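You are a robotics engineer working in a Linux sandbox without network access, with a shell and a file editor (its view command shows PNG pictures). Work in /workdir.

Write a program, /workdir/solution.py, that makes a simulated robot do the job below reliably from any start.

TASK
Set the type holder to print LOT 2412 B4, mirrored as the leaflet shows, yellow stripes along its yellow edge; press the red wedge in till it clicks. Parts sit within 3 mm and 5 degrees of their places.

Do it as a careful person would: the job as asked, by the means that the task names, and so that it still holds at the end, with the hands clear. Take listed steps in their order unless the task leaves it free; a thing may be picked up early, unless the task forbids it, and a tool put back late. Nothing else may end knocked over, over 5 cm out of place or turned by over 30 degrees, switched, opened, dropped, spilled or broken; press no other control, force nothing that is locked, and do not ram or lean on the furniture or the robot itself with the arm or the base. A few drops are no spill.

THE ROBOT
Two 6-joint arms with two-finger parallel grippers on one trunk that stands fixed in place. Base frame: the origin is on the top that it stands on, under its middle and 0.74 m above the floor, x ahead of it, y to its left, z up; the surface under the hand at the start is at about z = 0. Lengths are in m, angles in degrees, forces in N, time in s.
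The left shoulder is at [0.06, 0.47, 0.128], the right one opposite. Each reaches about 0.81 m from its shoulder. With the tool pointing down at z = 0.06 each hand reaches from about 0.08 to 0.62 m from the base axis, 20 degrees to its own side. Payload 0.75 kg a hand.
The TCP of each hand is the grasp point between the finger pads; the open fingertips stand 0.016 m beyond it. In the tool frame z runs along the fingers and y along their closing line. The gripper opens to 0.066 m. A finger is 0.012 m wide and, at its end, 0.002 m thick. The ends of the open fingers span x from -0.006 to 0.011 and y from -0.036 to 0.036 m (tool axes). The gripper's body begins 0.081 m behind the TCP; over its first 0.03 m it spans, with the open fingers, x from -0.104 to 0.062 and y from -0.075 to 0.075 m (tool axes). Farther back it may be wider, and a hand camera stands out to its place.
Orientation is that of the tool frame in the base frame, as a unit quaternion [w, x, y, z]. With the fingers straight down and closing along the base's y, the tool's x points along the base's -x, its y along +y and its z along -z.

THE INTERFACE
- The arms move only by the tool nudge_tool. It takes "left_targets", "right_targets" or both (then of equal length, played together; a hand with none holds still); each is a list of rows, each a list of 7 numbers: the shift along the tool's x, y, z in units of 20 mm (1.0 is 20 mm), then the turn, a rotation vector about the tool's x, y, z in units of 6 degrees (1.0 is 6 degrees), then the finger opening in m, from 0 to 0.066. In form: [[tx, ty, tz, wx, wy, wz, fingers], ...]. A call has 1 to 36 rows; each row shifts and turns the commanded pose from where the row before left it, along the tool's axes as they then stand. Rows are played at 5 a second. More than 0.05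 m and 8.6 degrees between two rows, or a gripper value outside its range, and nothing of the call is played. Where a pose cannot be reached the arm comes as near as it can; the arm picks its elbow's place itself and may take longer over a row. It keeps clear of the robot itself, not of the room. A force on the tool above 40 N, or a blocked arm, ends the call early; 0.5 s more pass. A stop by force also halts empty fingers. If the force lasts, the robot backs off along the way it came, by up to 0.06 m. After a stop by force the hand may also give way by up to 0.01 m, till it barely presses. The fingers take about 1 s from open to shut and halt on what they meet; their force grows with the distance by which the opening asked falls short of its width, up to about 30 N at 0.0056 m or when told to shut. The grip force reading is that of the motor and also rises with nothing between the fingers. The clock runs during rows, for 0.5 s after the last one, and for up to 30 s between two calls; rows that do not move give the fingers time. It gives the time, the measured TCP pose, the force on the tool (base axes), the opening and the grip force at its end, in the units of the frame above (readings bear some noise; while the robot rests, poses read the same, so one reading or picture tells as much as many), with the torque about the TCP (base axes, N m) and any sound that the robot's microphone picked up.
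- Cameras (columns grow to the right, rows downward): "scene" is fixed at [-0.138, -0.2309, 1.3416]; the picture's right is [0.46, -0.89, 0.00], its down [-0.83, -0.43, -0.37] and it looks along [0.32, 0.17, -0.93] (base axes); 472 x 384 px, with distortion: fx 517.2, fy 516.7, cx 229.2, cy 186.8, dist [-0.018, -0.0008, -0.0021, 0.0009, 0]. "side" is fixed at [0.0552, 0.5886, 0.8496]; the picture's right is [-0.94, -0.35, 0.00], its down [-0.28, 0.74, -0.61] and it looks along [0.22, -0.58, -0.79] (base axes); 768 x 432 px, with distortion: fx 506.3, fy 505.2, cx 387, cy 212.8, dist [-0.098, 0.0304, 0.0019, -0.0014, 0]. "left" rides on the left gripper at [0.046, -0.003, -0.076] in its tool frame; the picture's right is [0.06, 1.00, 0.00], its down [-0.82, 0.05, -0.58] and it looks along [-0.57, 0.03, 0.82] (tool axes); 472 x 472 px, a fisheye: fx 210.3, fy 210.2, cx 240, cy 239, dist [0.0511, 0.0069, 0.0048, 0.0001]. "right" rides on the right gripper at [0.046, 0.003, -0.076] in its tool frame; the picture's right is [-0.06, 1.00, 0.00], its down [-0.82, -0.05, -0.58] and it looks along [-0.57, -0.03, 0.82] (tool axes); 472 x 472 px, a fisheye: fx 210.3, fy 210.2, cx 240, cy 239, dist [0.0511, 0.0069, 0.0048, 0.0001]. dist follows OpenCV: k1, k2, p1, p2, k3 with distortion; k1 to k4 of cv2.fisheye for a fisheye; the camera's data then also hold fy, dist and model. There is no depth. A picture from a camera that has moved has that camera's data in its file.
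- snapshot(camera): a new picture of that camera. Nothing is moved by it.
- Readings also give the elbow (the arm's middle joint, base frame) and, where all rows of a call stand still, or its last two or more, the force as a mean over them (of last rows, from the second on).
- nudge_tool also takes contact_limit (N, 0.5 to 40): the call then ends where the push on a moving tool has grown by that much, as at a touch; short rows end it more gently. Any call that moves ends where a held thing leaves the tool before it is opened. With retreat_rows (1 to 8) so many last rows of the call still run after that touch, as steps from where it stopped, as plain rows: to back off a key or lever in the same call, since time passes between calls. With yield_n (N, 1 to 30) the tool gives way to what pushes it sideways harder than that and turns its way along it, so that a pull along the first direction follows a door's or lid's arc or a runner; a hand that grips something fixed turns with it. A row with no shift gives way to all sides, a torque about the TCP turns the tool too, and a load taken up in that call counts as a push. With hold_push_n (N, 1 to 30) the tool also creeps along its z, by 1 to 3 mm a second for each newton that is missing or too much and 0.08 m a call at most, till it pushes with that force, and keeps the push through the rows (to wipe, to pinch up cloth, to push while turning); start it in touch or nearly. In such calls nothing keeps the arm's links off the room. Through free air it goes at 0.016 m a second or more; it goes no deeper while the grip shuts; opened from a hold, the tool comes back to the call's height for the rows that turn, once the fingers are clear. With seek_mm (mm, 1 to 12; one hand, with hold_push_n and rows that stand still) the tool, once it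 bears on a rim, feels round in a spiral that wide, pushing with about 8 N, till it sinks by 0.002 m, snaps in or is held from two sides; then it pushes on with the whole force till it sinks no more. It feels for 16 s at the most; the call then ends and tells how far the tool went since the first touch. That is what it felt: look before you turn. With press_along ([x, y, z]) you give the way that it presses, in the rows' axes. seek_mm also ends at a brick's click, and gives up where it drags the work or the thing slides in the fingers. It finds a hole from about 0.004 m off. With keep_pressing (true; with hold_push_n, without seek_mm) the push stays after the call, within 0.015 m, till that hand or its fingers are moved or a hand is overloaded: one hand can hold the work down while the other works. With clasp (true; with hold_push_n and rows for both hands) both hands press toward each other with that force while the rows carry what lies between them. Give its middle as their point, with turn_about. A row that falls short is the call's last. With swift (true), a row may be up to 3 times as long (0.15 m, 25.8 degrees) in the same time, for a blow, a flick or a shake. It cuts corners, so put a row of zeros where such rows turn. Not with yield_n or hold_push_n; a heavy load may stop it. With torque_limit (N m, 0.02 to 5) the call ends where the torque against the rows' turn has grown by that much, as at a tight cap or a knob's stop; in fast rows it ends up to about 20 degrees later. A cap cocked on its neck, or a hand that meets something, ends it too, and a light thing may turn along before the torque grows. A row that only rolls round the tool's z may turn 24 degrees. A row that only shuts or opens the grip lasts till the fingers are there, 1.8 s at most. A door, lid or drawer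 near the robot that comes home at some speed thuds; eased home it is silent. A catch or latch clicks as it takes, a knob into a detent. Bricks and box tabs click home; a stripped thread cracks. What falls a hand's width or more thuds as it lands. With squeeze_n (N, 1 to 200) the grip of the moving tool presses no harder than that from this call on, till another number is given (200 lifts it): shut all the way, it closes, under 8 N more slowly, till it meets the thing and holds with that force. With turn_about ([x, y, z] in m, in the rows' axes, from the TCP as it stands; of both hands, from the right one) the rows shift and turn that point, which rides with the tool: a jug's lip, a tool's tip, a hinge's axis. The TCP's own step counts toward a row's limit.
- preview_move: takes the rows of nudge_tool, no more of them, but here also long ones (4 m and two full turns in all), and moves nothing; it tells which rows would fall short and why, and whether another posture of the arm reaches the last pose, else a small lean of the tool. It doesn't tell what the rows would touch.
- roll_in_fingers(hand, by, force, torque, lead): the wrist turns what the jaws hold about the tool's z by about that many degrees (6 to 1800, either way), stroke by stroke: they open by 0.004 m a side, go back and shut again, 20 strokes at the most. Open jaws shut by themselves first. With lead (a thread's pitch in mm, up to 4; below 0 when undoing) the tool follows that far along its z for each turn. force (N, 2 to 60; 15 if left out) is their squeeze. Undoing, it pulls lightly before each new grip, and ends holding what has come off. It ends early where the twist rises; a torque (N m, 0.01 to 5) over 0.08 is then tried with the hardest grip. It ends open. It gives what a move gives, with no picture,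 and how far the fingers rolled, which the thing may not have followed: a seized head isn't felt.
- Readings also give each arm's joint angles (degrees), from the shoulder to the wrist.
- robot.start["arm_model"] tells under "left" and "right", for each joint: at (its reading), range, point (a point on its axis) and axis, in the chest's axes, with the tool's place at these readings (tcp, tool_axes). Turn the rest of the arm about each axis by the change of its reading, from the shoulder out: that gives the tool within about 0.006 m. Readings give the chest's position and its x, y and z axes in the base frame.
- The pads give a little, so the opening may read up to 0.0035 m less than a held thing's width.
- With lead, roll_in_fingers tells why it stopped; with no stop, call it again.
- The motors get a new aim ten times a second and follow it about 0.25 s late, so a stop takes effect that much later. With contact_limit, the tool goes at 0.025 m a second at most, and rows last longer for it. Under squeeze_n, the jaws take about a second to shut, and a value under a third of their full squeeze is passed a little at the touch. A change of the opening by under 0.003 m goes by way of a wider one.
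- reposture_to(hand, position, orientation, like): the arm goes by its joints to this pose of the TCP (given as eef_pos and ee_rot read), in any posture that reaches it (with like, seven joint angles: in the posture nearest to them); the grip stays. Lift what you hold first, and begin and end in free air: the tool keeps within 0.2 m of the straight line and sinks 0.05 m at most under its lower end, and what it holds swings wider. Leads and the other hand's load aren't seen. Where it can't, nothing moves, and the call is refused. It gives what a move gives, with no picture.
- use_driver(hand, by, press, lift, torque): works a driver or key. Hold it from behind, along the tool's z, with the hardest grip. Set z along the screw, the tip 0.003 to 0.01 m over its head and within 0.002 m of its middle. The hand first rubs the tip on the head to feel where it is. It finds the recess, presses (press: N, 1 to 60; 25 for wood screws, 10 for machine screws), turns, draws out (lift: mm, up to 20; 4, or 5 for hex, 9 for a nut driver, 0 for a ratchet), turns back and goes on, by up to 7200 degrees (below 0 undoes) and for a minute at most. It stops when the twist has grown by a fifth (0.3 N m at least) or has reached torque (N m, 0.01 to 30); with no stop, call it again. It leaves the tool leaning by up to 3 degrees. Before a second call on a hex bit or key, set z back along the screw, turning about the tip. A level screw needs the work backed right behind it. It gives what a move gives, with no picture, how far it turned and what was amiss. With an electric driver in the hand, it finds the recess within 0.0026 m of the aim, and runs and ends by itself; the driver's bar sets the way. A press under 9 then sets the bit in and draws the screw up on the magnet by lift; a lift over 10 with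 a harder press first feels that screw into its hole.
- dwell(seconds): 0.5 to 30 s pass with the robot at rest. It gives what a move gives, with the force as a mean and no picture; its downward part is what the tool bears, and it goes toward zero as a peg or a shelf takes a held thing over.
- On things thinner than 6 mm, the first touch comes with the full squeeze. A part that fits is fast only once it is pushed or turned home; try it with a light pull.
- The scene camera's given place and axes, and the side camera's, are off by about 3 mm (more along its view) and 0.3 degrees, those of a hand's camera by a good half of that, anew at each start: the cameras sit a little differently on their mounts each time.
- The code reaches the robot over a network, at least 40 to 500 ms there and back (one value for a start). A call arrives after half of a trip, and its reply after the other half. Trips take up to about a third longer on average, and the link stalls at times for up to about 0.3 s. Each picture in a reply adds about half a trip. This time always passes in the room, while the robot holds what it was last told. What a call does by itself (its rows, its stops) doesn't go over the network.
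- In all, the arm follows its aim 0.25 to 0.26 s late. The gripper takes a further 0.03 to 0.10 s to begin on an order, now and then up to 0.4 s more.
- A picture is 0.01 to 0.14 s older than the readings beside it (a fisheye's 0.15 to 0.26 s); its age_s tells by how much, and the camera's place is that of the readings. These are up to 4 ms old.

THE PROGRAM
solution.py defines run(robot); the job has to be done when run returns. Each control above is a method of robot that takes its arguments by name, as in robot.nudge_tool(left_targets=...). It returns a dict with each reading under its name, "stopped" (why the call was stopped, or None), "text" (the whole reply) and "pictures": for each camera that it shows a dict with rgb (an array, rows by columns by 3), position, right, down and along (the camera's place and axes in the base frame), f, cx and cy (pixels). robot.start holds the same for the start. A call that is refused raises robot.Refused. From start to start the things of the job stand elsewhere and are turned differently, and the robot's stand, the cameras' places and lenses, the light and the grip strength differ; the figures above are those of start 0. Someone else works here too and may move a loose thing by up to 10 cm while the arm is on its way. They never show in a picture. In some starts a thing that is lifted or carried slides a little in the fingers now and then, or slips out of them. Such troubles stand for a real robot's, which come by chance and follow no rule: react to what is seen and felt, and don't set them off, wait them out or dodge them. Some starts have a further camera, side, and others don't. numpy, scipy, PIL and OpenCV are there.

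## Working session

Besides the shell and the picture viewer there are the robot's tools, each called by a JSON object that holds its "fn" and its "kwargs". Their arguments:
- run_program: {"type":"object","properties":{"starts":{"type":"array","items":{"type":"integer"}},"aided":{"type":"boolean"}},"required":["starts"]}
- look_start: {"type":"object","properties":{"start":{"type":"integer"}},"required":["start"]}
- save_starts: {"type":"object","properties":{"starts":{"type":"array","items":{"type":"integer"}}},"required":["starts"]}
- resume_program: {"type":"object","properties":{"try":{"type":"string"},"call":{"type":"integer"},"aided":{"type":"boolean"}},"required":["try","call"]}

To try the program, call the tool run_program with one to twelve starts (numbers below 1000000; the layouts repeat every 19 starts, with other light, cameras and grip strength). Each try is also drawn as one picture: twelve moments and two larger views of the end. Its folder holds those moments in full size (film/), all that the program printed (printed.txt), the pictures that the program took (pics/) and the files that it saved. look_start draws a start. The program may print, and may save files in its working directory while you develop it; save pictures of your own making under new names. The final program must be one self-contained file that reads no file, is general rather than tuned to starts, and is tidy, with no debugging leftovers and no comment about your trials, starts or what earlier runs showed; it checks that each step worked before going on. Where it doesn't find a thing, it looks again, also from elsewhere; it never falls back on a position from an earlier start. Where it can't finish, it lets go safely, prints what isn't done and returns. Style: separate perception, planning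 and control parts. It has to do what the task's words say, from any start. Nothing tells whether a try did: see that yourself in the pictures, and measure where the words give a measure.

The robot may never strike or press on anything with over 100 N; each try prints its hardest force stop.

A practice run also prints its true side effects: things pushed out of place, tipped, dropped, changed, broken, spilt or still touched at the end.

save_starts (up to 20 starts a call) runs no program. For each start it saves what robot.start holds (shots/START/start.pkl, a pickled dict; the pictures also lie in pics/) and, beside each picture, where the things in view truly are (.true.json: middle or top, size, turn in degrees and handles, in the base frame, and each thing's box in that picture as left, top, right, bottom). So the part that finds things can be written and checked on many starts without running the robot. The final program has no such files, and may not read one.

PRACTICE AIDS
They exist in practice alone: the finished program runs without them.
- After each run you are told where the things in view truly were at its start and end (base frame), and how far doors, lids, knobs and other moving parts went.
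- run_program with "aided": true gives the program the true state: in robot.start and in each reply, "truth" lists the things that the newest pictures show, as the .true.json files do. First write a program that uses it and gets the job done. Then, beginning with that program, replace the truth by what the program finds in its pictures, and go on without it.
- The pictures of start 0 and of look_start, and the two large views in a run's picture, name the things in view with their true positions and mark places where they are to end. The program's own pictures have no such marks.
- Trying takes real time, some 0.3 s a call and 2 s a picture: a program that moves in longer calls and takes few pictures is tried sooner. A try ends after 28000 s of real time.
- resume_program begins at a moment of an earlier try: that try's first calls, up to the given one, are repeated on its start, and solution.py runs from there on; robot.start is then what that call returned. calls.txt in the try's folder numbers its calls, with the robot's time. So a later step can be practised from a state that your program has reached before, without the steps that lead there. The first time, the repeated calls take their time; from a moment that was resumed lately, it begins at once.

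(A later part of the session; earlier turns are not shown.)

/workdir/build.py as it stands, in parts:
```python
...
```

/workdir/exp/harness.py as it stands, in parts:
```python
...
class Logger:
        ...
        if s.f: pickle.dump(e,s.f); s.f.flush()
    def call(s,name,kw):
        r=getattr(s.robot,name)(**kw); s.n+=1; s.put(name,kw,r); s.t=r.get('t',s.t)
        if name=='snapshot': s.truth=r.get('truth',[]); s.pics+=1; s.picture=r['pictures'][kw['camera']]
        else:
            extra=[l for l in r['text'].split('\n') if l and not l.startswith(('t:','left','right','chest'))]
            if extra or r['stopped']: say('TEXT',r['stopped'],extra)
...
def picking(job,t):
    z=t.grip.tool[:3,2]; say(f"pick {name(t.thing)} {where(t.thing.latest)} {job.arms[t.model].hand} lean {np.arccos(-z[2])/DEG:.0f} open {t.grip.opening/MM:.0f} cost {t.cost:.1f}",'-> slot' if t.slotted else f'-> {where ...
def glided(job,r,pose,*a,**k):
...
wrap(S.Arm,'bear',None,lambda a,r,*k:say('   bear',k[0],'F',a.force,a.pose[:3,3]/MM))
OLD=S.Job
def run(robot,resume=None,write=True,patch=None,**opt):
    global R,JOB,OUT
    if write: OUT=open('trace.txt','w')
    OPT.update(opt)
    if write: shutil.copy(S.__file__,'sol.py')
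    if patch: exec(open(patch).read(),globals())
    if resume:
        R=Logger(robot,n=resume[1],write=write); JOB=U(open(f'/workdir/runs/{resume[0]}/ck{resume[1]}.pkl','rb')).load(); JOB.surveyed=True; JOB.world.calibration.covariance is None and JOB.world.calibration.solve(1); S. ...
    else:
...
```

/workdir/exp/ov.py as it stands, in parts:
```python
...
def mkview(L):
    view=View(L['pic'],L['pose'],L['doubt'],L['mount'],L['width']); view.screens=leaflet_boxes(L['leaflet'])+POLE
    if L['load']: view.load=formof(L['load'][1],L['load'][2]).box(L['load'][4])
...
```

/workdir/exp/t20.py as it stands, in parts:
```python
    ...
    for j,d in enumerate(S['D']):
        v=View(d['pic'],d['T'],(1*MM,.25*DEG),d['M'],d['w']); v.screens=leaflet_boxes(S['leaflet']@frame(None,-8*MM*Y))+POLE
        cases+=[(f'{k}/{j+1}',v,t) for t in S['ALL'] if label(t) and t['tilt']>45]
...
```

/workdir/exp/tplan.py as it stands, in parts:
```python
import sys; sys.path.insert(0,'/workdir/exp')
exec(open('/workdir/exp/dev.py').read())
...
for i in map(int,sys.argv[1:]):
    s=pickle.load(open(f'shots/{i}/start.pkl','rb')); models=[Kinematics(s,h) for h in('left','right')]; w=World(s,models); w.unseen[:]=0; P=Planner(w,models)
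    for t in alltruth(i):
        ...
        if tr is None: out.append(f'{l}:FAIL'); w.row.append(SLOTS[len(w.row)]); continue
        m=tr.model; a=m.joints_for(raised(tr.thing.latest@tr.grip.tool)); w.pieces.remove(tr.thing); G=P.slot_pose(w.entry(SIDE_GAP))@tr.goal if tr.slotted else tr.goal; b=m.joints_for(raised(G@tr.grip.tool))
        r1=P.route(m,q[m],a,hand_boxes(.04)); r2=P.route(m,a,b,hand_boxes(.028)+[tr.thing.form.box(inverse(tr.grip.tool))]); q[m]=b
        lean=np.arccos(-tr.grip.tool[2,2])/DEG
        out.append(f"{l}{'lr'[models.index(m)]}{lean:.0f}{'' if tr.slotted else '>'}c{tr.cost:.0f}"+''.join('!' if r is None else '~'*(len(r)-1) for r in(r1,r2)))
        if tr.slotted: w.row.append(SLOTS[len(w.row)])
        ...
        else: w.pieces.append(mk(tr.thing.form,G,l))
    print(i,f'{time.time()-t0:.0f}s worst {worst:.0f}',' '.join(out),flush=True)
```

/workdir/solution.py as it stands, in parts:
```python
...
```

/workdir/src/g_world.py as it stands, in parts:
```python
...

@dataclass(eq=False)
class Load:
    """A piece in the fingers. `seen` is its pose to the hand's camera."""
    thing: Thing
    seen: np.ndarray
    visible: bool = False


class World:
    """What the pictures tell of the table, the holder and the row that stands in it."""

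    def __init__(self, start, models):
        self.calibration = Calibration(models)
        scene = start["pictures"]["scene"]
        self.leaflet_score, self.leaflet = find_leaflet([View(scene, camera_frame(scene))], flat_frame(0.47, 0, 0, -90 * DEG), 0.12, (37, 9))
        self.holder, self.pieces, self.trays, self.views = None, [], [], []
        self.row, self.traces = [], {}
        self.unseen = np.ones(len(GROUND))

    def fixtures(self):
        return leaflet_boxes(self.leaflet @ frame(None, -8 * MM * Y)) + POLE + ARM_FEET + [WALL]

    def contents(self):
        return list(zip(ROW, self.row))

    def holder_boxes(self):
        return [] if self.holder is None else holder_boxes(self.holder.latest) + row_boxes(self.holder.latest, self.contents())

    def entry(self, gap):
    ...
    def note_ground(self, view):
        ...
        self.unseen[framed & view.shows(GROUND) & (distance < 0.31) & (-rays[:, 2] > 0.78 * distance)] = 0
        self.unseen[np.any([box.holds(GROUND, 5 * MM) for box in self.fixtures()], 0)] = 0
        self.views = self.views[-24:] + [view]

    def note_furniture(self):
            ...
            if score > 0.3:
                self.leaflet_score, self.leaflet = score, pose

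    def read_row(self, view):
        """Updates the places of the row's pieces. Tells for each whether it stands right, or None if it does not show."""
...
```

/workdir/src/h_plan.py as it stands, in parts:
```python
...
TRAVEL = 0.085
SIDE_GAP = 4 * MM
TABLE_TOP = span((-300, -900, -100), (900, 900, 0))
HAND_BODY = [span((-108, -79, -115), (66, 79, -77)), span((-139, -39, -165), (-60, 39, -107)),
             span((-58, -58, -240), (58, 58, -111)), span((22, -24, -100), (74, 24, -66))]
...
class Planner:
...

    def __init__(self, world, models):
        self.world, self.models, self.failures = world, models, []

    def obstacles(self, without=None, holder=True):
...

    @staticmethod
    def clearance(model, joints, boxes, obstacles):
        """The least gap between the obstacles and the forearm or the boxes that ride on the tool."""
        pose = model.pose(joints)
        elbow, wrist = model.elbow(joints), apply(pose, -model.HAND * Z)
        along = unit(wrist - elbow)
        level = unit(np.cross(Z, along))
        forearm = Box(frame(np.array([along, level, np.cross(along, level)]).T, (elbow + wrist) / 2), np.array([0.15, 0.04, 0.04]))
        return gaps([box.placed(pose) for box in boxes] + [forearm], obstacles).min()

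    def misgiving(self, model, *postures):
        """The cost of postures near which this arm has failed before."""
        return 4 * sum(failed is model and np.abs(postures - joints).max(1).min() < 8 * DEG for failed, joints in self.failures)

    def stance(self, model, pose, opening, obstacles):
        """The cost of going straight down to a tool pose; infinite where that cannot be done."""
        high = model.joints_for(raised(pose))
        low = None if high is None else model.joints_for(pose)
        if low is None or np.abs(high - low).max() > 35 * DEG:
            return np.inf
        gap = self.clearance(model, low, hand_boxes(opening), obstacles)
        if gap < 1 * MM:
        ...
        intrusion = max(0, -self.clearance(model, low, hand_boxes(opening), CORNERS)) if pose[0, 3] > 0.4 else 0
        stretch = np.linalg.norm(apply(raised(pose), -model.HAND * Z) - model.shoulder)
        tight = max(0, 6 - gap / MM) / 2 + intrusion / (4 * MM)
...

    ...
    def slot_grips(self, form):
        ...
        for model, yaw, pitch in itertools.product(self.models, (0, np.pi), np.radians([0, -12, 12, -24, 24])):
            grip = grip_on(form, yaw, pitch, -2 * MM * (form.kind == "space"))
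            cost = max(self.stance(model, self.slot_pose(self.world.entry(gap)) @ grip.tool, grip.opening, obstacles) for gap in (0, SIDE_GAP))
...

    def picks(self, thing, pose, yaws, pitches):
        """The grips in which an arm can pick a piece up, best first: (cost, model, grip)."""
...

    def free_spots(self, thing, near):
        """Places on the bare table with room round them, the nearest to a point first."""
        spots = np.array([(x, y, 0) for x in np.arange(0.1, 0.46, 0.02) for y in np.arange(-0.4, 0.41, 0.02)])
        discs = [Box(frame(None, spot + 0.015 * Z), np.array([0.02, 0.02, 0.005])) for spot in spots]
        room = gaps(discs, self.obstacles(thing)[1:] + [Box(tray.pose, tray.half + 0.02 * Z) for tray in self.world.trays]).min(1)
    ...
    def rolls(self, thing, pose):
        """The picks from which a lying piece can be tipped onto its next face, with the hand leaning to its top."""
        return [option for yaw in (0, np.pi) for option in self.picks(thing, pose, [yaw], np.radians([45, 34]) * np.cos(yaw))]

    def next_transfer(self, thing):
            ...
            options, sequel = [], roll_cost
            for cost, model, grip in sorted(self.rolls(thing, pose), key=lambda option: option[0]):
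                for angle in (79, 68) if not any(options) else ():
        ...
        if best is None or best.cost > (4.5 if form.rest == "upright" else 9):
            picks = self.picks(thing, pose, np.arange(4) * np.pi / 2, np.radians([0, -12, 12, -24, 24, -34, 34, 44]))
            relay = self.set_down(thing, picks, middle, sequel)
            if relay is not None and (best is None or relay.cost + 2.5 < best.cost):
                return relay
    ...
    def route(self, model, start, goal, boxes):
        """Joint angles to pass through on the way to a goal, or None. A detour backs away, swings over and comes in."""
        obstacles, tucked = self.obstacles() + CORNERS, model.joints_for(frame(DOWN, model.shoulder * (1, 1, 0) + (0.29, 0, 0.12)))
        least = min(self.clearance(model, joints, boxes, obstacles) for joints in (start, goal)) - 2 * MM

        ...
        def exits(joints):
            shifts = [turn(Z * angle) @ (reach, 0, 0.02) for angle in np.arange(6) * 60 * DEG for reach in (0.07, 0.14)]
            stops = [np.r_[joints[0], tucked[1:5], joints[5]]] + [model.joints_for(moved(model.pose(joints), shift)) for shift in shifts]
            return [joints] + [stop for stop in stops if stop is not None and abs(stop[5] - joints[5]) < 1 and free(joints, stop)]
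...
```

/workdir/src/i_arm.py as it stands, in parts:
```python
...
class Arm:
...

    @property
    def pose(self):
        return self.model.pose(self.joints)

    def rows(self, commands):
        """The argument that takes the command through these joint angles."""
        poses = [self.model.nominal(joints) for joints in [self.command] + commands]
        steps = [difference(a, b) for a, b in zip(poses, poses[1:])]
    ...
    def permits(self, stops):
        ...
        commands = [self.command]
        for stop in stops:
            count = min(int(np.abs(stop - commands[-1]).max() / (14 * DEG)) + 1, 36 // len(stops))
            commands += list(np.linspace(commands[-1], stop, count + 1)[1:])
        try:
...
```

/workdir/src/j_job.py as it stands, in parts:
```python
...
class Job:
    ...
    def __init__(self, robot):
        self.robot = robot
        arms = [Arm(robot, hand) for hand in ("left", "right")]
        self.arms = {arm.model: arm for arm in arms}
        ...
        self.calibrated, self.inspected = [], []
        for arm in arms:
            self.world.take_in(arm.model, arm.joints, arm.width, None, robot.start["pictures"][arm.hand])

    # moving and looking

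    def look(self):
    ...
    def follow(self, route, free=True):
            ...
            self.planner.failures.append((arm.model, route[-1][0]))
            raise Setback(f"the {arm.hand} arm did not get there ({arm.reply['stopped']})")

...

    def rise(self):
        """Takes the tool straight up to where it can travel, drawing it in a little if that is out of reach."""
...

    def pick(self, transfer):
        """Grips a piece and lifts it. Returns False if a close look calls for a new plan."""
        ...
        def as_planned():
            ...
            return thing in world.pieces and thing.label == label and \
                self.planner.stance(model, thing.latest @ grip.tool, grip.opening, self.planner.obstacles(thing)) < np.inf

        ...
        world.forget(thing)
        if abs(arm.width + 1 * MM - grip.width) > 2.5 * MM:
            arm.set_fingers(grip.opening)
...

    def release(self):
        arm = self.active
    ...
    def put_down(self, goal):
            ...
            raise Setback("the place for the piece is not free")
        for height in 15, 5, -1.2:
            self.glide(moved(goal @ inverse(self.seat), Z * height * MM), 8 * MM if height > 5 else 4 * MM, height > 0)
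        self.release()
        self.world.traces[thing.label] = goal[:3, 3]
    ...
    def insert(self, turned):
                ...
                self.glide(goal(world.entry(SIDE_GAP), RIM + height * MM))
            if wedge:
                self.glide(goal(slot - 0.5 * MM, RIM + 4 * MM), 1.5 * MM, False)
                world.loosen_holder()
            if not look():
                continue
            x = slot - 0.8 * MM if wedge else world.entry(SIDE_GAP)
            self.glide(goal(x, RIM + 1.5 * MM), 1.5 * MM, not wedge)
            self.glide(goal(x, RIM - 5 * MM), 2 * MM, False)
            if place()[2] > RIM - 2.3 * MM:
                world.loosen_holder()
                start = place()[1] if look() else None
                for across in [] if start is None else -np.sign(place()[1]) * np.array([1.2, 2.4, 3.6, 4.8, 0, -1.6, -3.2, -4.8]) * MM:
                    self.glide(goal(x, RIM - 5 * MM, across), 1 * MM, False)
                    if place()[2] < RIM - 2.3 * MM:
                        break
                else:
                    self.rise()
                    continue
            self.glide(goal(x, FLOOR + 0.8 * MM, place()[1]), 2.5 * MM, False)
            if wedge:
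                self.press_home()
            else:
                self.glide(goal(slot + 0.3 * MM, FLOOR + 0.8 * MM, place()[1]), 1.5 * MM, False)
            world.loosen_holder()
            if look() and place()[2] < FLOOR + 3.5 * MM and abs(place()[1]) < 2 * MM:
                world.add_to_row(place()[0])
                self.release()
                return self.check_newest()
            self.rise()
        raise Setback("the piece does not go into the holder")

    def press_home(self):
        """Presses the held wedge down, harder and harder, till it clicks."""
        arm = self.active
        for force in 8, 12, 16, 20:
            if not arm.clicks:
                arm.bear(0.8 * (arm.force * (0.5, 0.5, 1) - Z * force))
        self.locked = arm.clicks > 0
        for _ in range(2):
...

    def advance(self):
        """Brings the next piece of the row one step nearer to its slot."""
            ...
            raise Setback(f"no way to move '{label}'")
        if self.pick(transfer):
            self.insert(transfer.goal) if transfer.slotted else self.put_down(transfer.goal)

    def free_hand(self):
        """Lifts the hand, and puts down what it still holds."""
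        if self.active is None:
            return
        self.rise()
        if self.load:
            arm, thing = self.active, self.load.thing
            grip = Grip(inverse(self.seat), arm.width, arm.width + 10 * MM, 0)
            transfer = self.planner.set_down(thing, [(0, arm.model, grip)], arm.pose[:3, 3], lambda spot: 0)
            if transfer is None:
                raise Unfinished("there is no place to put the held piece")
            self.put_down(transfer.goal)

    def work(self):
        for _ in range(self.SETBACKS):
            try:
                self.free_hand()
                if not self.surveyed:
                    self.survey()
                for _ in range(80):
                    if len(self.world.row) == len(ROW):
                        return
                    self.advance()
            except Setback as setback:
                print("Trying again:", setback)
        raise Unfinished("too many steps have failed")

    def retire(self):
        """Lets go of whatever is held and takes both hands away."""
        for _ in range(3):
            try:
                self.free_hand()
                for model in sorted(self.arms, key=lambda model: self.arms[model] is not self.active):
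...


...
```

```bash
cd /workdir && cat > /tmp/e2.py <<'E'
import sys; sys.path.insert(0,'/workdir/exp')
from ed import *
# ---- world: leaflet footprint
sub('g_world.py','''    def contents(self):''','''    def covered(self, points):
        """Whether the points lie under the leaflet, whose print can pass for pieces."""
        return span((-212, 0, -50), (212, 400, 50)).placed(self.leaflet).holds(points)

    def contents(self):''')
sub('g_world.py','''        self.unseen[np.any([box.holds(GROUND, 5 * MM) for box in self.fixtures()], 0)] = 0
''','''        self.unseen[self.covered(GROUND) | np.any([box.holds(GROUND, 5 * MM) for box in self.fixtures()], 0)] = 0
''')
sub('g_world.py','''                self.leaflet_score, self.leaflet = score, pose
''','''                self.leaflet_score, self.leaflet = score, pose
                self.pieces = [thing for thing in self.pieces if not self.covered(thing.latest[:3, 3])]
''')
# ---- planner
between('h_plan.py','@dataclass\nclass Grip:','@dataclass\nclass Transfer','''@dataclass
class Grip:
    """The tool's pose in a piece's frame, the finger opening before it shuts, and how awkward it is.

    With a `swing` the fingers come at the piece askew, and turn it square as they shut.
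    """
    tool: np.ndarray
    width: float
    opening: float
    cost: float
    swing: float = 0.0

    def on(self, pose):
        return pose @ flat_frame(0, 0, 0, self.swing) @ self.tool


def grip_on(form, yaw, pitch, aside=0.0, spare=14 * MM, swing=0.0):
    """A grip from above, closing along the form's y at yaw 0. A positive pitch leans the hand along the turned x."""
    tips = {"type": 11, "space": 10, "wedge": 14}[form.kind] * MM if form.rest == "upright" else max(3.5 * MM, form.size[2] / 2 - 4 * MM)
    pad = aside + Z * (tips + 3.5 * MM * np.cos(pitch) + 5 * MM * abs(np.sin(pitch)))
    rotation = turn(Z * yaw) @ turn(Y * pitch) @ DOWN
    width, askew = (np.abs(turn(Z * angle) @ rotation[:, 1]) @ form.size + 0.4 * MM for angle in (0, swing))
    cost = abs(pitch) / (12 * DEG) + (spare < 12 * MM) + abs(swing) / (10 * DEG)
    squares = abs(swing) < np.arccos(width / np.linalg.norm(form.size[:2] + 0.4 * MM)) - 12 * DEG
    return Grip(frame(rotation, pad - rotation @ PAD), width, askew + spare, cost if squares else np.inf, swing)


''')
sub('h_plan.py','''    def __init__(self, world, models):
        self.world, self.models, self.failures = world, models, []
''','''    def __init__(self, world, permits):
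        """`permits` holds for each arm's model a test of whether the robot would follow a list of joint angles."""
        self.world, self.models, self.permits, self.failures = world, list(permits), permits, []
''')
between('h_plan.py','    def stance(self','        stretch = ','''    @staticmethod
    def tucked(model, joints):
        """The arm drawn in over the table, with its first and last joints left as they are."""
        drawn_in = model.joints_for(frame(DOWN, model.shoulder * (1, 1, 0) + (0.29, 0, 0.12)))
        return np.r_[joints[0], drawn_in[1:5], joints[5]]

    def stance(self, model, pose, opening, obstacles):
        """The cost of going straight down to a tool pose; infinite where that cannot be done."""
        high = model.joints_for(raised(pose))
        low = None if high is None else model.joints_for(pose)
        if low is None or np.abs(high - low).max() > 35 * DEG:
            return np.inf
        boxes = hand_boxes(opening)
        gap = self.clearance(model, low, boxes, obstacles)
        if gap < 1 * MM:
            return np.inf
        if pose[0, 3] < 0.3 and self.clearance(model, low, boxes, POLE + ARM_FEET) < 0.032:
            if not self.permits[model]([self.tucked(model, high), high, low + 0.06 * (low - high)]):
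                return np.inf
        intrusion = max(0, -self.clearance(model, low, boxes, CORNERS)) if pose[0, 3] > 0.4 else 0
''')
sub('h_plan.py','''-2 * MM * (form.kind == "space"))''','''-2 * MM * X * (form.kind == "space"))''')
between('h_plan.py','    def picks(self','    def free_spots','''    def picks(self, thing, pose, grips):
        """Those of the grips in which an arm can pick a piece up, best first: (cost, model, grip)."""
        obstacles = self.obstacles(thing)
        options = [(grip.cost + self.stance(model, grip.on(pose), grip.opening, obstacles), model, grip)
                   for model in self.models for grip in grips if grip.cost < np.inf]
        return sorted((option for option in options if option[0] < np.inf), key=lambda option: option[0])

    def any_picks(self, thing):
        """The picks from all four sides; in a tight corner also those that come askew and take the piece by its near part."""
        form, yaws = thing.form, np.arange(4) * np.pi / 2
        square = itertools.product(yaws, np.radians([0, -12, 12, -24, 24, -34, 34, 44]), SPARES)
        picks = self.picks(thing, thing.latest, [grip_on(form, yaw, pitch, 0, spare) for yaw, pitch, spare in square])
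        if not picks or picks[0][0] > 7:
            askew = itertools.product(yaws, np.radians([0, 20, 34, 44, 54]), np.radians([-45, -30, -15, 0, 15, 30, 45]))
            grips = [grip_on(form, yaw, pitch, 0.2 * form.size * turn(Z * yaw)[:, 0], 9 * MM, swing) for yaw, pitch, swing in askew]
            picks = sorted(picks + self.picks(thing, thing.latest, grips), key=lambda option: option[0])
        return picks

''')
sub('h_plan.py','''SIDE_GAP = 4 * MM
''','''SIDE_GAP = 4 * MM
SPARES = 14 * MM, 8 * MM
''')
sub('h_plan.py','spare=14 * MM, swing','spare=SPARES[0], swing')
sub('h_plan.py','''        discs = [Box(frame(None, spot''','''        spots = spots[(np.hypot(spots[:, 0], spots[:, 1]) > 0.15) & (np.hypot(spots[:, 0] - 0.06, np.abs(spots[:, 1]) - 0.47) > 0.2)]
        discs = [Box(frame(None, spot''')
sub('h_plan.py','''        return [option for yaw in (0, np.pi) for option in self.picks(thing, pose, [yaw], np.radians([45, 34]) * np.cos(yaw))]
''','''        ways = itertools.product((0, np.pi), np.radians([45, 34]), SPARES)
        return self.picks(thing, pose, [grip_on(thing.form, yaw, pitch * np.cos(yaw), 0, spare) for yaw, pitch, spare in ways])
''')
sub('h_plan.py','in sorted(self.rolls(thing, pose), key=lambda option: option[0]):','in self.rolls(thing, pose):')
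sub('h_plan.py','''            picks = self.picks(thing, pose, np.arange(4) * np.pi / 2, np.radians([0, -12, 12, -24, 24, -34, 34, 44]))
            relay = self.set_down(thing, picks, middle, sequel)
''','''            relay = self.set_down(thing, self.any_picks(thing), middle, sequel)
''')
sub('h_plan.py','''        obstacles, tucked = self.obstacles() + CORNERS, model.joints_for(frame(DOWN, model.shoulder * (1, 1, 0) + (0.29, 0, 0.12)))
''','''        obstacles = self.obstacles() + CORNERS
''')
sub('h_plan.py','stops = [np.r_[joints[0], tucked[1:5], joints[5]]] + [','stops = [self.tucked(model, joints)] + [')
sub('i_arm.py','''        for stop in stops:
            count = min(int(np.abs(stop - commands[-1]).max() / (14 * DEG)) + 1, 36 // len(stops))
''','''        for stop in np.array(stops) + self.bias:
            count = min(int(np.abs(stop - commands[-1]).max() / (14 * DEG)) + 1, 36 // len(stops))
''')

# ---- job
between('j_job.py','''        self.robot = robot
        arms''','        for arm in arms:','''        self.robot, self.sounds = robot, []
        arms = [Arm(robot, hand, self.sounds) for hand in ("left", "right")]
        self.arms = {arm.model: arm for arm in arms}
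        self.world = World(robot.start, list(self.arms))
        self.planner = Planner(self.world, {arm.model: arm.permits for arm in arms})
        self.active, self.load, self.surveyed = None, None, False
        self.calibrated, self.inspected, self.astray = [], [], []
''')
sub('j_job.py','''    # moving and looking
''','''    @property
    def locked(self):
        """Whether the wedge has clicked in, and has not come out since."""
        return self.sounds[-1:] == ["snap"]

    # moving and looking
''')
sub('j_job.py','''({arm.reply['stopped']})''','''({arm.stopped or 'held back'})''')
sub('j_job.py','''    def rise(self):''','''    def lower(self, pose, stride):
        """Takes the tool down to a pose, or onto what is in its way. Asks for more where it stops short of both."""
        arm, deeper = self.active, 0.0
        for _ in range(3):
            self.glide(moved(pose, -Z * deeper), stride, False)
            short = arm.pose[2, 3] - pose[2, 3]
            if short < 1 * MM or arm.force[2] > 5 or self.locked:
                return
            deeper += min(short, 3.5 * MM)

    def rise(self):''')
s=open('/workdir/src/j_job.py').read()
i=s.index('    def pick(self'); j=s.index('    def release(self')
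s=s[:i]+s[i:j].replace('thing.latest @ grip.tool','grip.on(thing.latest)')+s[j:]
open('/workdir/src/j_job.py','w').write(s)
sub('j_job.py','''        if abs(arm.width + 1 * MM - grip.width) > 2.5 * MM:''','''        if not -3.5 * MM < arm.width - grip.width < (1.5 + 22 * abs(grip.swing)) * MM:''')
sub('j_job.py','''        for height in 15, 5, -1.2:
            self.glide(moved(goal @ inverse(self.seat), Z * height * MM), 8 * MM if height > 5 else 4 * MM, height > 0)
''','''        for height, stride in (15 * MM, 8 * MM), (5 * MM, 4 * MM):
            self.glide(moved(goal @ inverse(self.seat), Z * height), stride)
        self.lower(moved(goal @ inverse(self.seat), -1.2 * MM * Z), 4 * MM)
''')
sub('j_job.py','''            self.glide(goal(x, RIM - 5 * MM), 2 * MM, False)
''','''            self.lower(goal(x, RIM - 5 * MM), 2 * MM)
''')
between('j_job.py','''            if wedge:
                self.press_home()''','    def advance(self','''            if wedge:
                self.press_home()
            else:
                self.lower(goal(slot + 0.3 * MM, FLOOR + 0.8 * MM, place()[1]), 1.5 * MM)
                world.loosen_holder()
            if self.locked if wedge else look() and place()[2] < FLOOR + 3.5 * MM and abs(place()[1]) < 2 * MM:
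                world.add_to_row(slot if wedge else place()[0])
                return self.release()
            self.rise()
        raise Setback("the piece does not go into the holder")

    def press_home(self):
        """Presses the held wedge down, harder and harder, till it clicks."""
        arm = self.active
        for force in 8, 12, 16, 20, 24:
            if not self.locked:
                arm.bear(0.8 * (arm.force * (0.5, 0.5, 1) - Z * force))
        for _ in range(2):
            if arm.force[2] > 6:
                arm.bear(0.8 * (arm.force * (0.5, 0.5, 1) - Z * 2))

    def check_row(self, indices):
        """Looks at these pieces of the row till each has shown to stand right. Returns those that only show wrong."""
        world, denials = self.world, dict.fromkeys(indices, 0)
        world.loosen_holder()
        view = self.look()
        for looks_left in range(3 + len(indices) // 6, -1, -1):
            if view is not None and world.holder.view is view:
                verdicts = world.read_row(view)
                denials = {index: count + (verdicts[index] is not None) for index, count in denials.items() if not verdicts[index]}
            if not denials or not looks_left:
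                break
            self.find_holder()
            middle = np.mean([world.row[index] for index in list(denials)[:5]])
            view = self.view(apply(world.holder.latest, [middle, 0, 0.03]), np.array([0.035, 0, 0.07]))
        return [index for index, count in denials.items() if count > 1]

''')
sub('j_job.py','''        if self.pick(transfer):
            self.insert(transfer.goal) if transfer.slotted else self.put_down(transfer.goal)
''','''        if not self.pick(transfer):
            return
        if not transfer.slotted:
            return self.put_down(transfer.goal)
        self.insert(transfer.goal)
        if not self.locked and self.check_row([len(self.world.row) - 1]):
            self.world.traces[label] = self.planner.slot_pose(self.world.row.pop())[:3, 3]
            raise Setback(f"'{label}' does not stand in its slot")
''')
between('j_job.py','    def free_hand(self',None,'''    def free_hand(self):
        """Lifts the hand, and puts down what it still holds."""
        if self.active is None:
            return
        if self.load and self.locked:
            self.world.add_to_row(SLOTS[-1])
            self.release()
        self.rise()
        if self.load:
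            arm, thing = self.active, self.load.thing
            grip = Grip(inverse(self.seat), arm.width, arm.width + 10 * MM, 0)
            transfer = self.planner.set_down(thing, [(0, arm.model, grip)], arm.pose[:3, 3], lambda spot: 0)
            if transfer is None:
                raise Unfinished("there is no place to put the held piece")
            self.put_down(transfer.goal)

    def work(self):
        for _ in range(self.SETBACKS):
            try:
                self.free_hand()
                if not self.surveyed:
                    self.survey()
                for _ in range(80):
                    if len(self.world.row) == len(ROW):
                        self.astray = self.check_row(range(len(ROW)))
                        return
                    self.advance()
            except Setback as setback:
                print("Trying again:", setback)
        raise Unfinished("too many steps have failed")

    def retire(self):
        """Lets go of whatever is held, at last on the spot, and takes both hands away."""
        for attempt in range(4):
            try:
                if self.load and attempt > 1:
                    self.lower(moved(self.active.pose, -Z * self.load.thing.form.box(self.active.pose @ self.seat).corners()[:, 2].min()), 4 * MM)
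                    self.release()
                self.free_hand()
                for model in sorted(self.arms, key=lambda model: self.arms[model] is not self.active):
                    self.travel(model, self.planner.parking(model))
                return
            except (Setback, Unfinished, self.robot.Refused) as trouble:
                print("While withdrawing:", trouble)

    def undone(self):
        faults = [f"'{ROW[index]}' does not stand right" for index in self.astray]
        faults += [f"'{label}' is not set" for label in ROW[len(self.world.row):]]
        return faults + ["the wedge has not clicked"] * (not self.locked)


def run(robot):
    job = Job(robot)
    try:
        job.work()
    except (Unfinished, robot.Refused, np.linalg.LinAlgError) as reason:
        print("Stopped:", reason)
    job.retire()
    print("Not done: " + ", ".join(job.undone()) if job.undone() else "Done: the row is set and the wedge has clicked.")
''')
E
python3 /tmp/e2.py && python3 build.py dev && sed -i 's/P=Planner(w,models)/P=Planner(w,{m:(lambda st,m=m:(CALLS.append(1),Planner.clearance(m,st[-1],hand_boxes(.04),POLE+ARM_FEET)>.014)[1]) for m in models}); CALLS=[]/; s/tr.thing.latest@tr.grip.tool/tr.grip.on(tr.thing.latest)/; s/worst {worst:.0f}/worst {worst:.0f} calls {len(CALLS)}/; s/{lean:.0f}{/{lean:.0f}{"s%.0f"%(tr.grip.swing\/DEG) if tr.grip.swing else ""}{/' exp/tplan.py && sed -i "s/view=View(L\['pic'\],L\['pose'\],L\['doubt'\],L\['mount'\],L\['width'\]);/view=View(L['pic'],L['pose'],L['doubt']); view.fingers=finger_outline(L['mount'],L['width']);/" exp/ov.py && sed -i "s/v=View(d\['pic'\],d\['T'\],(1\*MM,.25\*DEG),d\['M'\],d\['w'\]);/v=View(d['pic'],d['T'],(1*MM,.25*DEG)); v.fingers=finger_outline(d['M'],d['w']);/" exp/t11.py exp/t20.py && (python3 exp/tplan.py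 0 1 2 3 4 5 6 7 8 > /tmp/a.txt 2>&1 & python3 exp/tplan.py 18 9 10 11 12 13 14 15 16 17; wait; cat /tmp/a.txt)
```

```text
2158 lines
18 4s worst 1 calls 19 Lr12c1 Ol0c0 Tl0c0~~~ spacel0c0 2l0c0 4r0c0 1l24c2~~ 2r0c1 spacel0c0 B:FAIL 4r24c2~~ wedger24c2~
9 7s worst 1 calls 140 Lr0>c3 Ll24c2 Ol24c2 Tl0c0 spacel0c0 2r0c0 4r0c0 1l0c0 2r24c2 spacel0c0 Bl0c0 4r24c3~~ wedger0c0
10 5s worst 0 calls 32 Ll12c3 Ol12c1 Tl0c2~ spacel0c1 2r0c0 4r0c0 1l0c1 2r24c2~ spacel24c3 Bl0c0 4l0c1 wedger0c1
11 6s worst 1 calls 5 Lr12c5~ Ol0c0 Tl0c1 spacel0c0 2l0c0 4l0c0 1l0c1 2r24c2 spacel0c0 Bl0c0 4r24c3~~ wedger24c4
12 6s worst 1 calls 54 Lr0c0 Ol12c2 Tl12c2 spacel0c1 2r12c1 4l0c1 1l0>c1 1l0c1 2r24c2~ spacel0c1 Bl0c1 4r12>c2 4l0c1 wedger24c4~
13 5s worst 1 calls 82 Lr34>c4 Lr0c0 Ol0c2 Tl0c0 spacel0c0 2r0c0 4r0c0 1l0c0 2r0c0 spacer0c1 Bl0c1 4r0c0 wedger0c0
14 9s worst 3 calls 28 Lr0c0 Ol34>c6 Ol12c1 Tl0c1~~ spacel0c0 2r0c0 4r0c0 1l12>c1 1l0c0 2r0c1 spacel0c0 Bl0c0 4r12c2 wedger24c2
15 6s worst 1 calls 18 Lr0c0 Or24c4 Tl24c3 spacel24c2 2r0c0 4r0c1~~ 1r0c0 2r12>c1 2r0c0 spacel12c1~~ Bl0c2 4l24c2 wedger12c2
16 5s worst 1 calls 4 Ll0c0 Ol12c2 Tl0>c1 Tl0c0 spacel0c0 2r0c0 4r0c0 1l0c0 2r0c1 spacel0c0 Bl12c1 4r0c0 wedger0c0
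17 11s worst 1 calls 75 Lr12c2 Ol0c1 Tl0>c2~~~ Tr0c0 spacel0c1 2r0c1 4r12c1~~ 1l12c2 2r12>c1 2r0c0 spacer12>c1 spacer0c0 Bl0c1~~ 4l12c1 wedger12c1
0 8s worst 1 calls 16 Lr0>c0 Lr0c0 Ol12c3~ Tl0>c2~~~~ Tr0c0 spacel12c1 2r0c0 4r0c1 1l0c0~~ 2l0c0 spacel12c1~~ Bl0c0~~ 4l12c2 wedger0c0
1 7s worst 1 calls 28 Lr0>c0 Ll0c0 Ol0c0 Tl0c0~ spacel0c0 2l0c0 4r24c4~ 1l0c0 2r24>c2~~ 2l0c0 spacel0c0 Bl0c0~~ 4r12c1 wedger12c1
2 7s worst 1 calls 85 Lr0c1 Ol0>c1 Or0c0 Tr0>c0 Tr0c0 spacel0>c1 spacer0c0 2r0c0 4r0c0 1r12>c2 1r0c0 2r0c1 spacer12c2 Bl24c3 4r0c0~ wedger0c0
3 5s worst 1 calls 0 Ll0c0 Ol0c0 Tl12c2 spacel0c0~ 2r24c2 4r24c2 1l12c1 2r0>c2 2r12c1 spacel24c2 Bl24c3 4r0c0 wedger0c0
4 4s worst 1 calls 9 Lr0c0 Ol12>c1 Or0c0 Tl0c0 spacel0c0 2r0c0 4r0c0~~ 1l0c1 2r0c1 spacel0c0 Bl12c1 4r12c1 wedger24c3
5 6s worst 1 calls 6 Lr0c0~ Ol0c0 Tl34>c4 Tl0c0 spacel0c0 2r12c1 4r12c1~~ 1l0c1 2r24c2 spacel0c0 Bl0c1 4r24c3 wedger24c4~~
6 7s worst 1 calls 105 Lr24c3 Or0c0 Tl24c2 spacel12c1 2r0c0~~ 4r0c0 1l0>c1 1r0c0 2r12c1 spacel0c0~ Bl0c0 4r0>c0 4l0c0 wedger0c1
7 14s worst 4 calls 19 Lr0c0 Ol12c2 Tl12c1 spacer0c0 2r34>c3 2r0c0 4r12>c1 4l0c0 1l0c1 2r34>c6 2r0c0 spacel0c0~ Bl0c1 4r24c2 wedger12c1
8 6s worst 1 calls 38 Lr0c1 Ol0>c0 Or0c0 Tr24c2 spacer0c0 2r0c0 4r0c0 1l24>c2~~ 1r0c0 2r0c1 spacer0c2 Bl0c1 4r0c2 wedger0c0
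```

```bash
cd /workdir && python3 - <<'E'
import re
s=open('exp/harness.py').read()
s=s.replace("JOB.surveyed=True; JOB.world.calibration.covariance is None and JOB.world.calibration.solve(1); S.Job=lambda r:JOB","upgrade(JOB); S.Job=lambda r:JOB")
s=s.replace("OLD=S.Job\n","""OLD=S.Job
def upgrade(job):
    job.surveyed=True
    if not hasattr(job,'sounds'):
        job.sounds=[]; job.astray=[]; job.__dict__.pop('locked',None)
        for a in job.arms.values(): a.sounds=job.sounds; a.stopped=None
        job.planner.permits={m:a.permits for m,a in job.arms.items()}
wrap(S.Arm,'permits',None,lambda a,r,st:say('   permits',r,a.model.pose(st[-1])[:3,3]/MM) if OPT.get('permits') else None)
""")
s=s.replace("lean {np.arccos(-z[2])/DEG:.0f} open","lean {np.arccos(-z[2])/DEG:.0f} swing {t.grip.swing/DEG:.0f} open")
s=s.replace("        else:\n            extra=","        elif name=='nudge_tool':\n            extra=").replace("if l and not l.startswith(('t:','left','right','chest'))","if l and not l.startswith(('t:','left_','right_','chest')) and 'joints allow' not in l")
s=s.replace("def call(s,name,kw):\n","def call(s,name,kw):\n        if name=='preview_move' and isinstance(s.robot,Replay) and s.robot.log[s.robot.i+1][0]!=name: return dict(text='')\n")
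open('exp/harness.py','w').write(s)
E
cat > /tmp/t.py <<'E'
import sys; sys.path.insert(0,'/workdir/exp')
import harness as Hn,pickle,numpy as np
S=Hn.S; from sol import *
log=Hn.readlog('/workdir/runs/014_start37/log.pkl'); r=Hn.Replay(log); r.i=327
Hn.R=Hn.Logger(r,n=327,write=False); job=Hn.U(open('/workdir/runs/014_start37/ck327.pkl','rb')).load(); Hn.upgrade(job)
P=job.planner; P.permits={m:(lambda st:True) for m in job.arms}
t=job.world.labelled('B')[0]; form=t.form
print([(Hn.name(p),Hn.where(p.latest)) for p in job.world.pieces if apart(p.latest,t.latest)<.1],[(Hn.where(b.pose),b.half/MM) for b in job.world.trays])
askew = itertools.product(np.arange(4)*np.pi/2, np.radians([0, 20, 34, 44, 54]), np.radians([-45, -30, -15, 0, 15, 30, 45]))
for yaw,pitch,swing in askew:
    g=grip_on(form, yaw, pitch, 0.2 * form.size * turn(Z * yaw)[:, 0], 9 * MM, swing)
    if g.cost==np.inf: continue
    m=P.models[0]; pose=g.on(t.latest); lo,hi=m.joints_for(pose),m.joints_for(raised(pose))
    if lo is None or hi is None: continue
    c=P.stance(m,pose,g.opening,P.obstacles(t)); gap=P.clearance(m,lo,hand_boxes(g.opening),POLE+ARM_FEET)
    if gap>0: print(np.array([yaw,pitch,swing])/DEG,f'{g.cost:.1f} {c:.1f} gap {gap/MM:.0f}',lo/DEG,np.abs(lo-hi).max()/DEG)
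E
python3 build.py dev >/dev/null; python3 /tmp/t.py
```

```text
[327 0s] PRINT [('B', array([80.1, 353.7, 2.3, 68.1]))] [(array([246.5, 241.5, 5.0, 90.0]), array([102.0, 78.0, 5.0])), (array([250.2, -243.0, 5.0, 2.4]), array([80.9, 103.7, 5.0]))]
[327 0s] PRINT [180.0 20.0 0.0] 2.7 2.0 gap 6 [93.5 -13.8 151.0 -9.2 61.7 -13.2] 15.538119989226567Traceback (most recent call last):
  File "/tmp/t.py", line 16, in <module>
    if gap>0: print(np.array([yaw,pitch,swing])/DEG,f'{g.cost:.1f} {c:.1f} gap {gap/MM:.0f}',lo/DEG,np.abs(lo-hi).max()/DEG)
              ~~~~~^^^^^^^^^^^^^^^^^^^^^^^^^^^^^^^^^^^^^^^^^^^^^^^^^^^^^^^^^^^^^^^^^^^^^^^^^^^^^^^^^^^^^^^^^^^^^^^^^^^^^^^^^
  File "/workdir/exp/harness.py", line 53, in echo
    if a[0]=='Trying again:':
       ^^^^^^^^^^^^^^^^^^^^^
ValueError: The truth value of an array with more than one element is ambiguous. Use a.any() or a.all()
```

```bash
cd /workdir && sed -i 's/from sol import \*/from sol import *; del print/' /tmp/t.py && python3 /tmp/t.py; python3 - <<'E'
import sys,pickle; sys.path.insert(0,'/workdir/exp')
import numpy as np, sol as S
from sol import *
s,out=pickle.load(open('/workdir/runs/015_start37/probe.pkl','rb')); m=Kinematics(s,'left')
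for tag in 'foot','pole':
    A=np.array([(Planner.clearance(m,o[4],hand_boxes(.042),POLE+ARM_FEET)/MM,'every' in o[-1][1]) for o in out if o[0]==tag])
    for lo in range(-10,60,5):
        k=(A[:,0]>=lo)&(A[:,0]<lo+5); print(tag,lo,k.sum(),int(A[k,1].sum()),end=' | ')
    print()
E
```

```text
[('B', array([80.1, 353.7, 2.3, 68.1]))] [(array([246.5, 241.5, 5.0, 90.0]), array([102.0, 78.0, 5.0])), (array([250.2, -243.0, 5.0, 2.4]), array([80.9, 103.7, 5.0]))]
[180.0 20.0 0.0] 2.7 2.0 gap 6 [93.5 -13.8 151.0 -9.2 61.7 -13.2] 15.538119989226567
[180.0 20.0 15.0] 4.2 0.0 gap 12 [87.6 -12.8 150.0 -5.8 62.2 -6.2] 15.397244881099141
[180.0 34.0 -15.0] 5.3 inf gap 1 [104.8 -2.9 146.3 -15.2 68.8 -13.1] 14.70321463477331
[180.0 34.0 0.0] 3.8 1.6 gap 7 [97.1 -1.3 144.2 -11.0 70.1 -8.5] 14.406895181154402
[180.0 34.0 15.0] 5.3 0.0 gap 12 [89.4 -0.3 142.9 -6.7 70.9 -3.8] 14.230801863658064
[180.0 44.0 -15.0] 6.2 inf gap 1 [107.3 5.8 142.0 -16.3 74.6 -9.8] 13.933605804914707
[180.0 44.0 0.0] 4.7 1.6 gap 7 [98.7 7.3 139.6 -11.7 76.1 -6.4] 13.622194974255237
[180.0 44.0 15.0] 6.2 0.1 gap 12 [90.2 8.2 138.1 -7.0 77.2 -2.8] 13.440916596579529
[180.0 54.0 -15.0] 7.0 inf gap 2 [109.0 14.4 137.9 -16.9 80.3 -7.4] 13.136641018967731
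[180.0 54.0 0.0] 5.5 inf gap 7 [99.8 15.7 135.3 -12.1 82.2 -4.9] 12.832787568374554
[180.0 54.0 15.0] 7.0 inf gap 12 [90.8 16.5 133.6 -7.3 83.4 -2.0] 12.658631520383357
[270.0 20.0 -45.0] 7.2 1.7 gap 8 [75.6 -12.3 149.4 1.1 62.2 7.6] 15.27739949891823
[270.0 20.0 -30.0] 5.7 inf gap 2 [69.6 -13.2 150.3 4.5 61.8 14.4] 15.402808710229074
[270.0 34.0 -45.0] 8.3 1.8 gap 8 [74.0 0.1 142.2 1.9 71.1 5.6] 14.10277106923994
[270.0 34.0 -30.0] 6.8 inf gap 3 [66.3 -0.8 143.4 6.1 70.3 10.2] 14.255012172977647
[270.0 34.0 -15.0] 5.3 inf gap 2 [58.6 -2.4 145.3 10.4 69.1 14.8] 14.526519548357156
[270.0 44.0 -45.0] 9.2 inf gap 8 [73.3 8.6 137.4 2.2 77.5 4.7] 13.315222413787339
[270.0 44.0 -30.0] 7.7 inf gap 4 [64.8 7.7 138.7 6.8 76.5 8.4] 13.470140078027677
[270.0 44.0 -15.0] 6.2 inf gap 2 [56.2 6.2 140.9 11.4 75.0 11.8] 13.751793295940486
[270.0 44.0 0.0] 4.7 inf gap 1 [47.5 4.2 144.0 15.9 73.0 14.8] 14.18517784844774
[270.0 54.0 -45.0] 10.0 inf gap 8 [72.8 16.8 132.9 2.5 83.8 4.1] 12.539233751415487
[270.0 54.0 -30.0] 8.5 inf gap 4 [63.8 16.0 134.3 7.3 82.7 7.0] 12.686937963214344
[270.0 54.0 -15.0] 7.0 inf gap 3 [54.6 14.7 136.8 12.1 80.9 9.6] 12.959652106424164
[270.0 54.0 0.0] 5.5 inf gap 1 [45.3 12.9 140.2 16.7 78.6 11.7] 13.388321051321057
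foot -10 13 2 | foot -5 20 5 | foot 0 30 7 | foot 5 15 7 | foot 10 18 10 | foot 15 14 9 | foot 20 14 11 | foot 25 10 10 | foot 30 23 23 | foot 35 15 15 | foot 40 19 19 | foot 45 24 24 | foot 50 25 25 | foot 55 11 11 | 
pole -10 7 4 | pole -5 7 7 | pole 0 12 9 | pole 5 8 6 | pole 10 6 5 | pole 15 7 7 | pole 20 10 10 | pole 25 13 13 | pole 30 4 4 | pole 35 5 5 | pole 40 11 11 | pole 45 4 4 | pole 50 3 3 | pole 55 4 4 | 
```

```bash
cd /workdir && sed -i 's/POLE + ARM_FEET) < 0.032/POLE + ARM_FEET) < 0.028/' src/h_plan.py && python3 build.py dev "resume=('014_start37',327)" maxset=5 maxpics=45 permits=True
```

```text
2158 lines
```

{"fn": "resume_program", "kwargs": {"try": "014_start37", "call": 327, "aided": true}}

```text
start 37: the program ran to its end; ended at 937 s after 124 calls; force stops 0; side effects: none; picture: runs/016_start37/film.png
truly, at the start (base frame, m): type holder middle [0.311, 0.022, 0.011], turned -95.0 degrees; letter l type middle [0.113, -0.076, 0.011], turned 97.0 degrees; letter o type middle [0.163, 0.192, 0.011], turned 116.0 degrees; letter t type middle [0.498, 0.286, 0.011], turned 100.0 degrees; brass space middle [0.211, -0.003, 0.009], turned 12.0 degrees; figure two type middle [0.145, 0.03, 0.011], turned 90.0 degrees; figure four type middle [0.41, -0.365, 0.011], turned -170.0 degrees; figure one type middle [0.488, 0.236, 0.011], turned 152.0 degrees; figure two type middle [0.112, -0.311, 0.011], turned 79.0 degrees; brass space middle [0.088, 0.117, 0.009], turned 60.0 degrees; letter b type middle [0.082, 0.354, 0.011], turned 69.0 degrees; figure four type middle [0.28, -0.115, 0.011], turned -105.0 degrees; lock wedge middle [0.084, -0.136, 0.013], turned 126.0 degrees; figure seven type middle [0.289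, 0.232, 0.016], turned -89.0 degrees; figure three type middle [0.231, -0.185, 0.016], turned -90.0 degrees; figure eight type middle [0.228, 0.19, 0.016], turned -89.0 degrees
truly, at the end (base frame, m): type holder middle [0.311, 0.022, 0.011], turned -95.0 degrees; letter l type middle [0.266, -0.058, 0.025], turned -95.0 degrees; letter o type middle [0.268, -0.042, 0.025], turned -95.0 degrees; letter t type middle [0.269, -0.026, 0.025], turned -95.0 degrees; brass space middle [0.27, -0.013, 0.023], turned -95.0 degrees; figure two type middle [0.271, 0.0, 0.025], turned -95.0 degrees; figure four type middle [0.278, 0.089, 0.025], turned -95.0 degrees; figure one type middle [0.273, 0.032, 0.025], turned -95.0 degrees; figure two type middle [0.275, 0.048, 0.025], turned -95.0 degrees; brass space middle [0.276, 0.061, 0.023], turned 85.0 degrees; letter b type middle [0.277, 0.074, 0.025], turned -95.0 degrees; figure four type middle [0.272, 0.016, 0.025], turned -95.0 degrees; lock wedge middle [0.28, 0.107, 0.027], turned 85.0 degrees; figure five type middle [0.231, -0.265, 0.016], turned -90.0 degrees; type case middle [0.254, 0.249, 0.005], turned -88.0 degrees; figure seven type middle [0.286, 0.23, 0.016], turned -88.0 degrees
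[346] Trying again: the left arm did not get there (out of reach)
[451] Done: the row is set and the wedge has clicked.
[451] end real 271s cpu 35s pics 24
```

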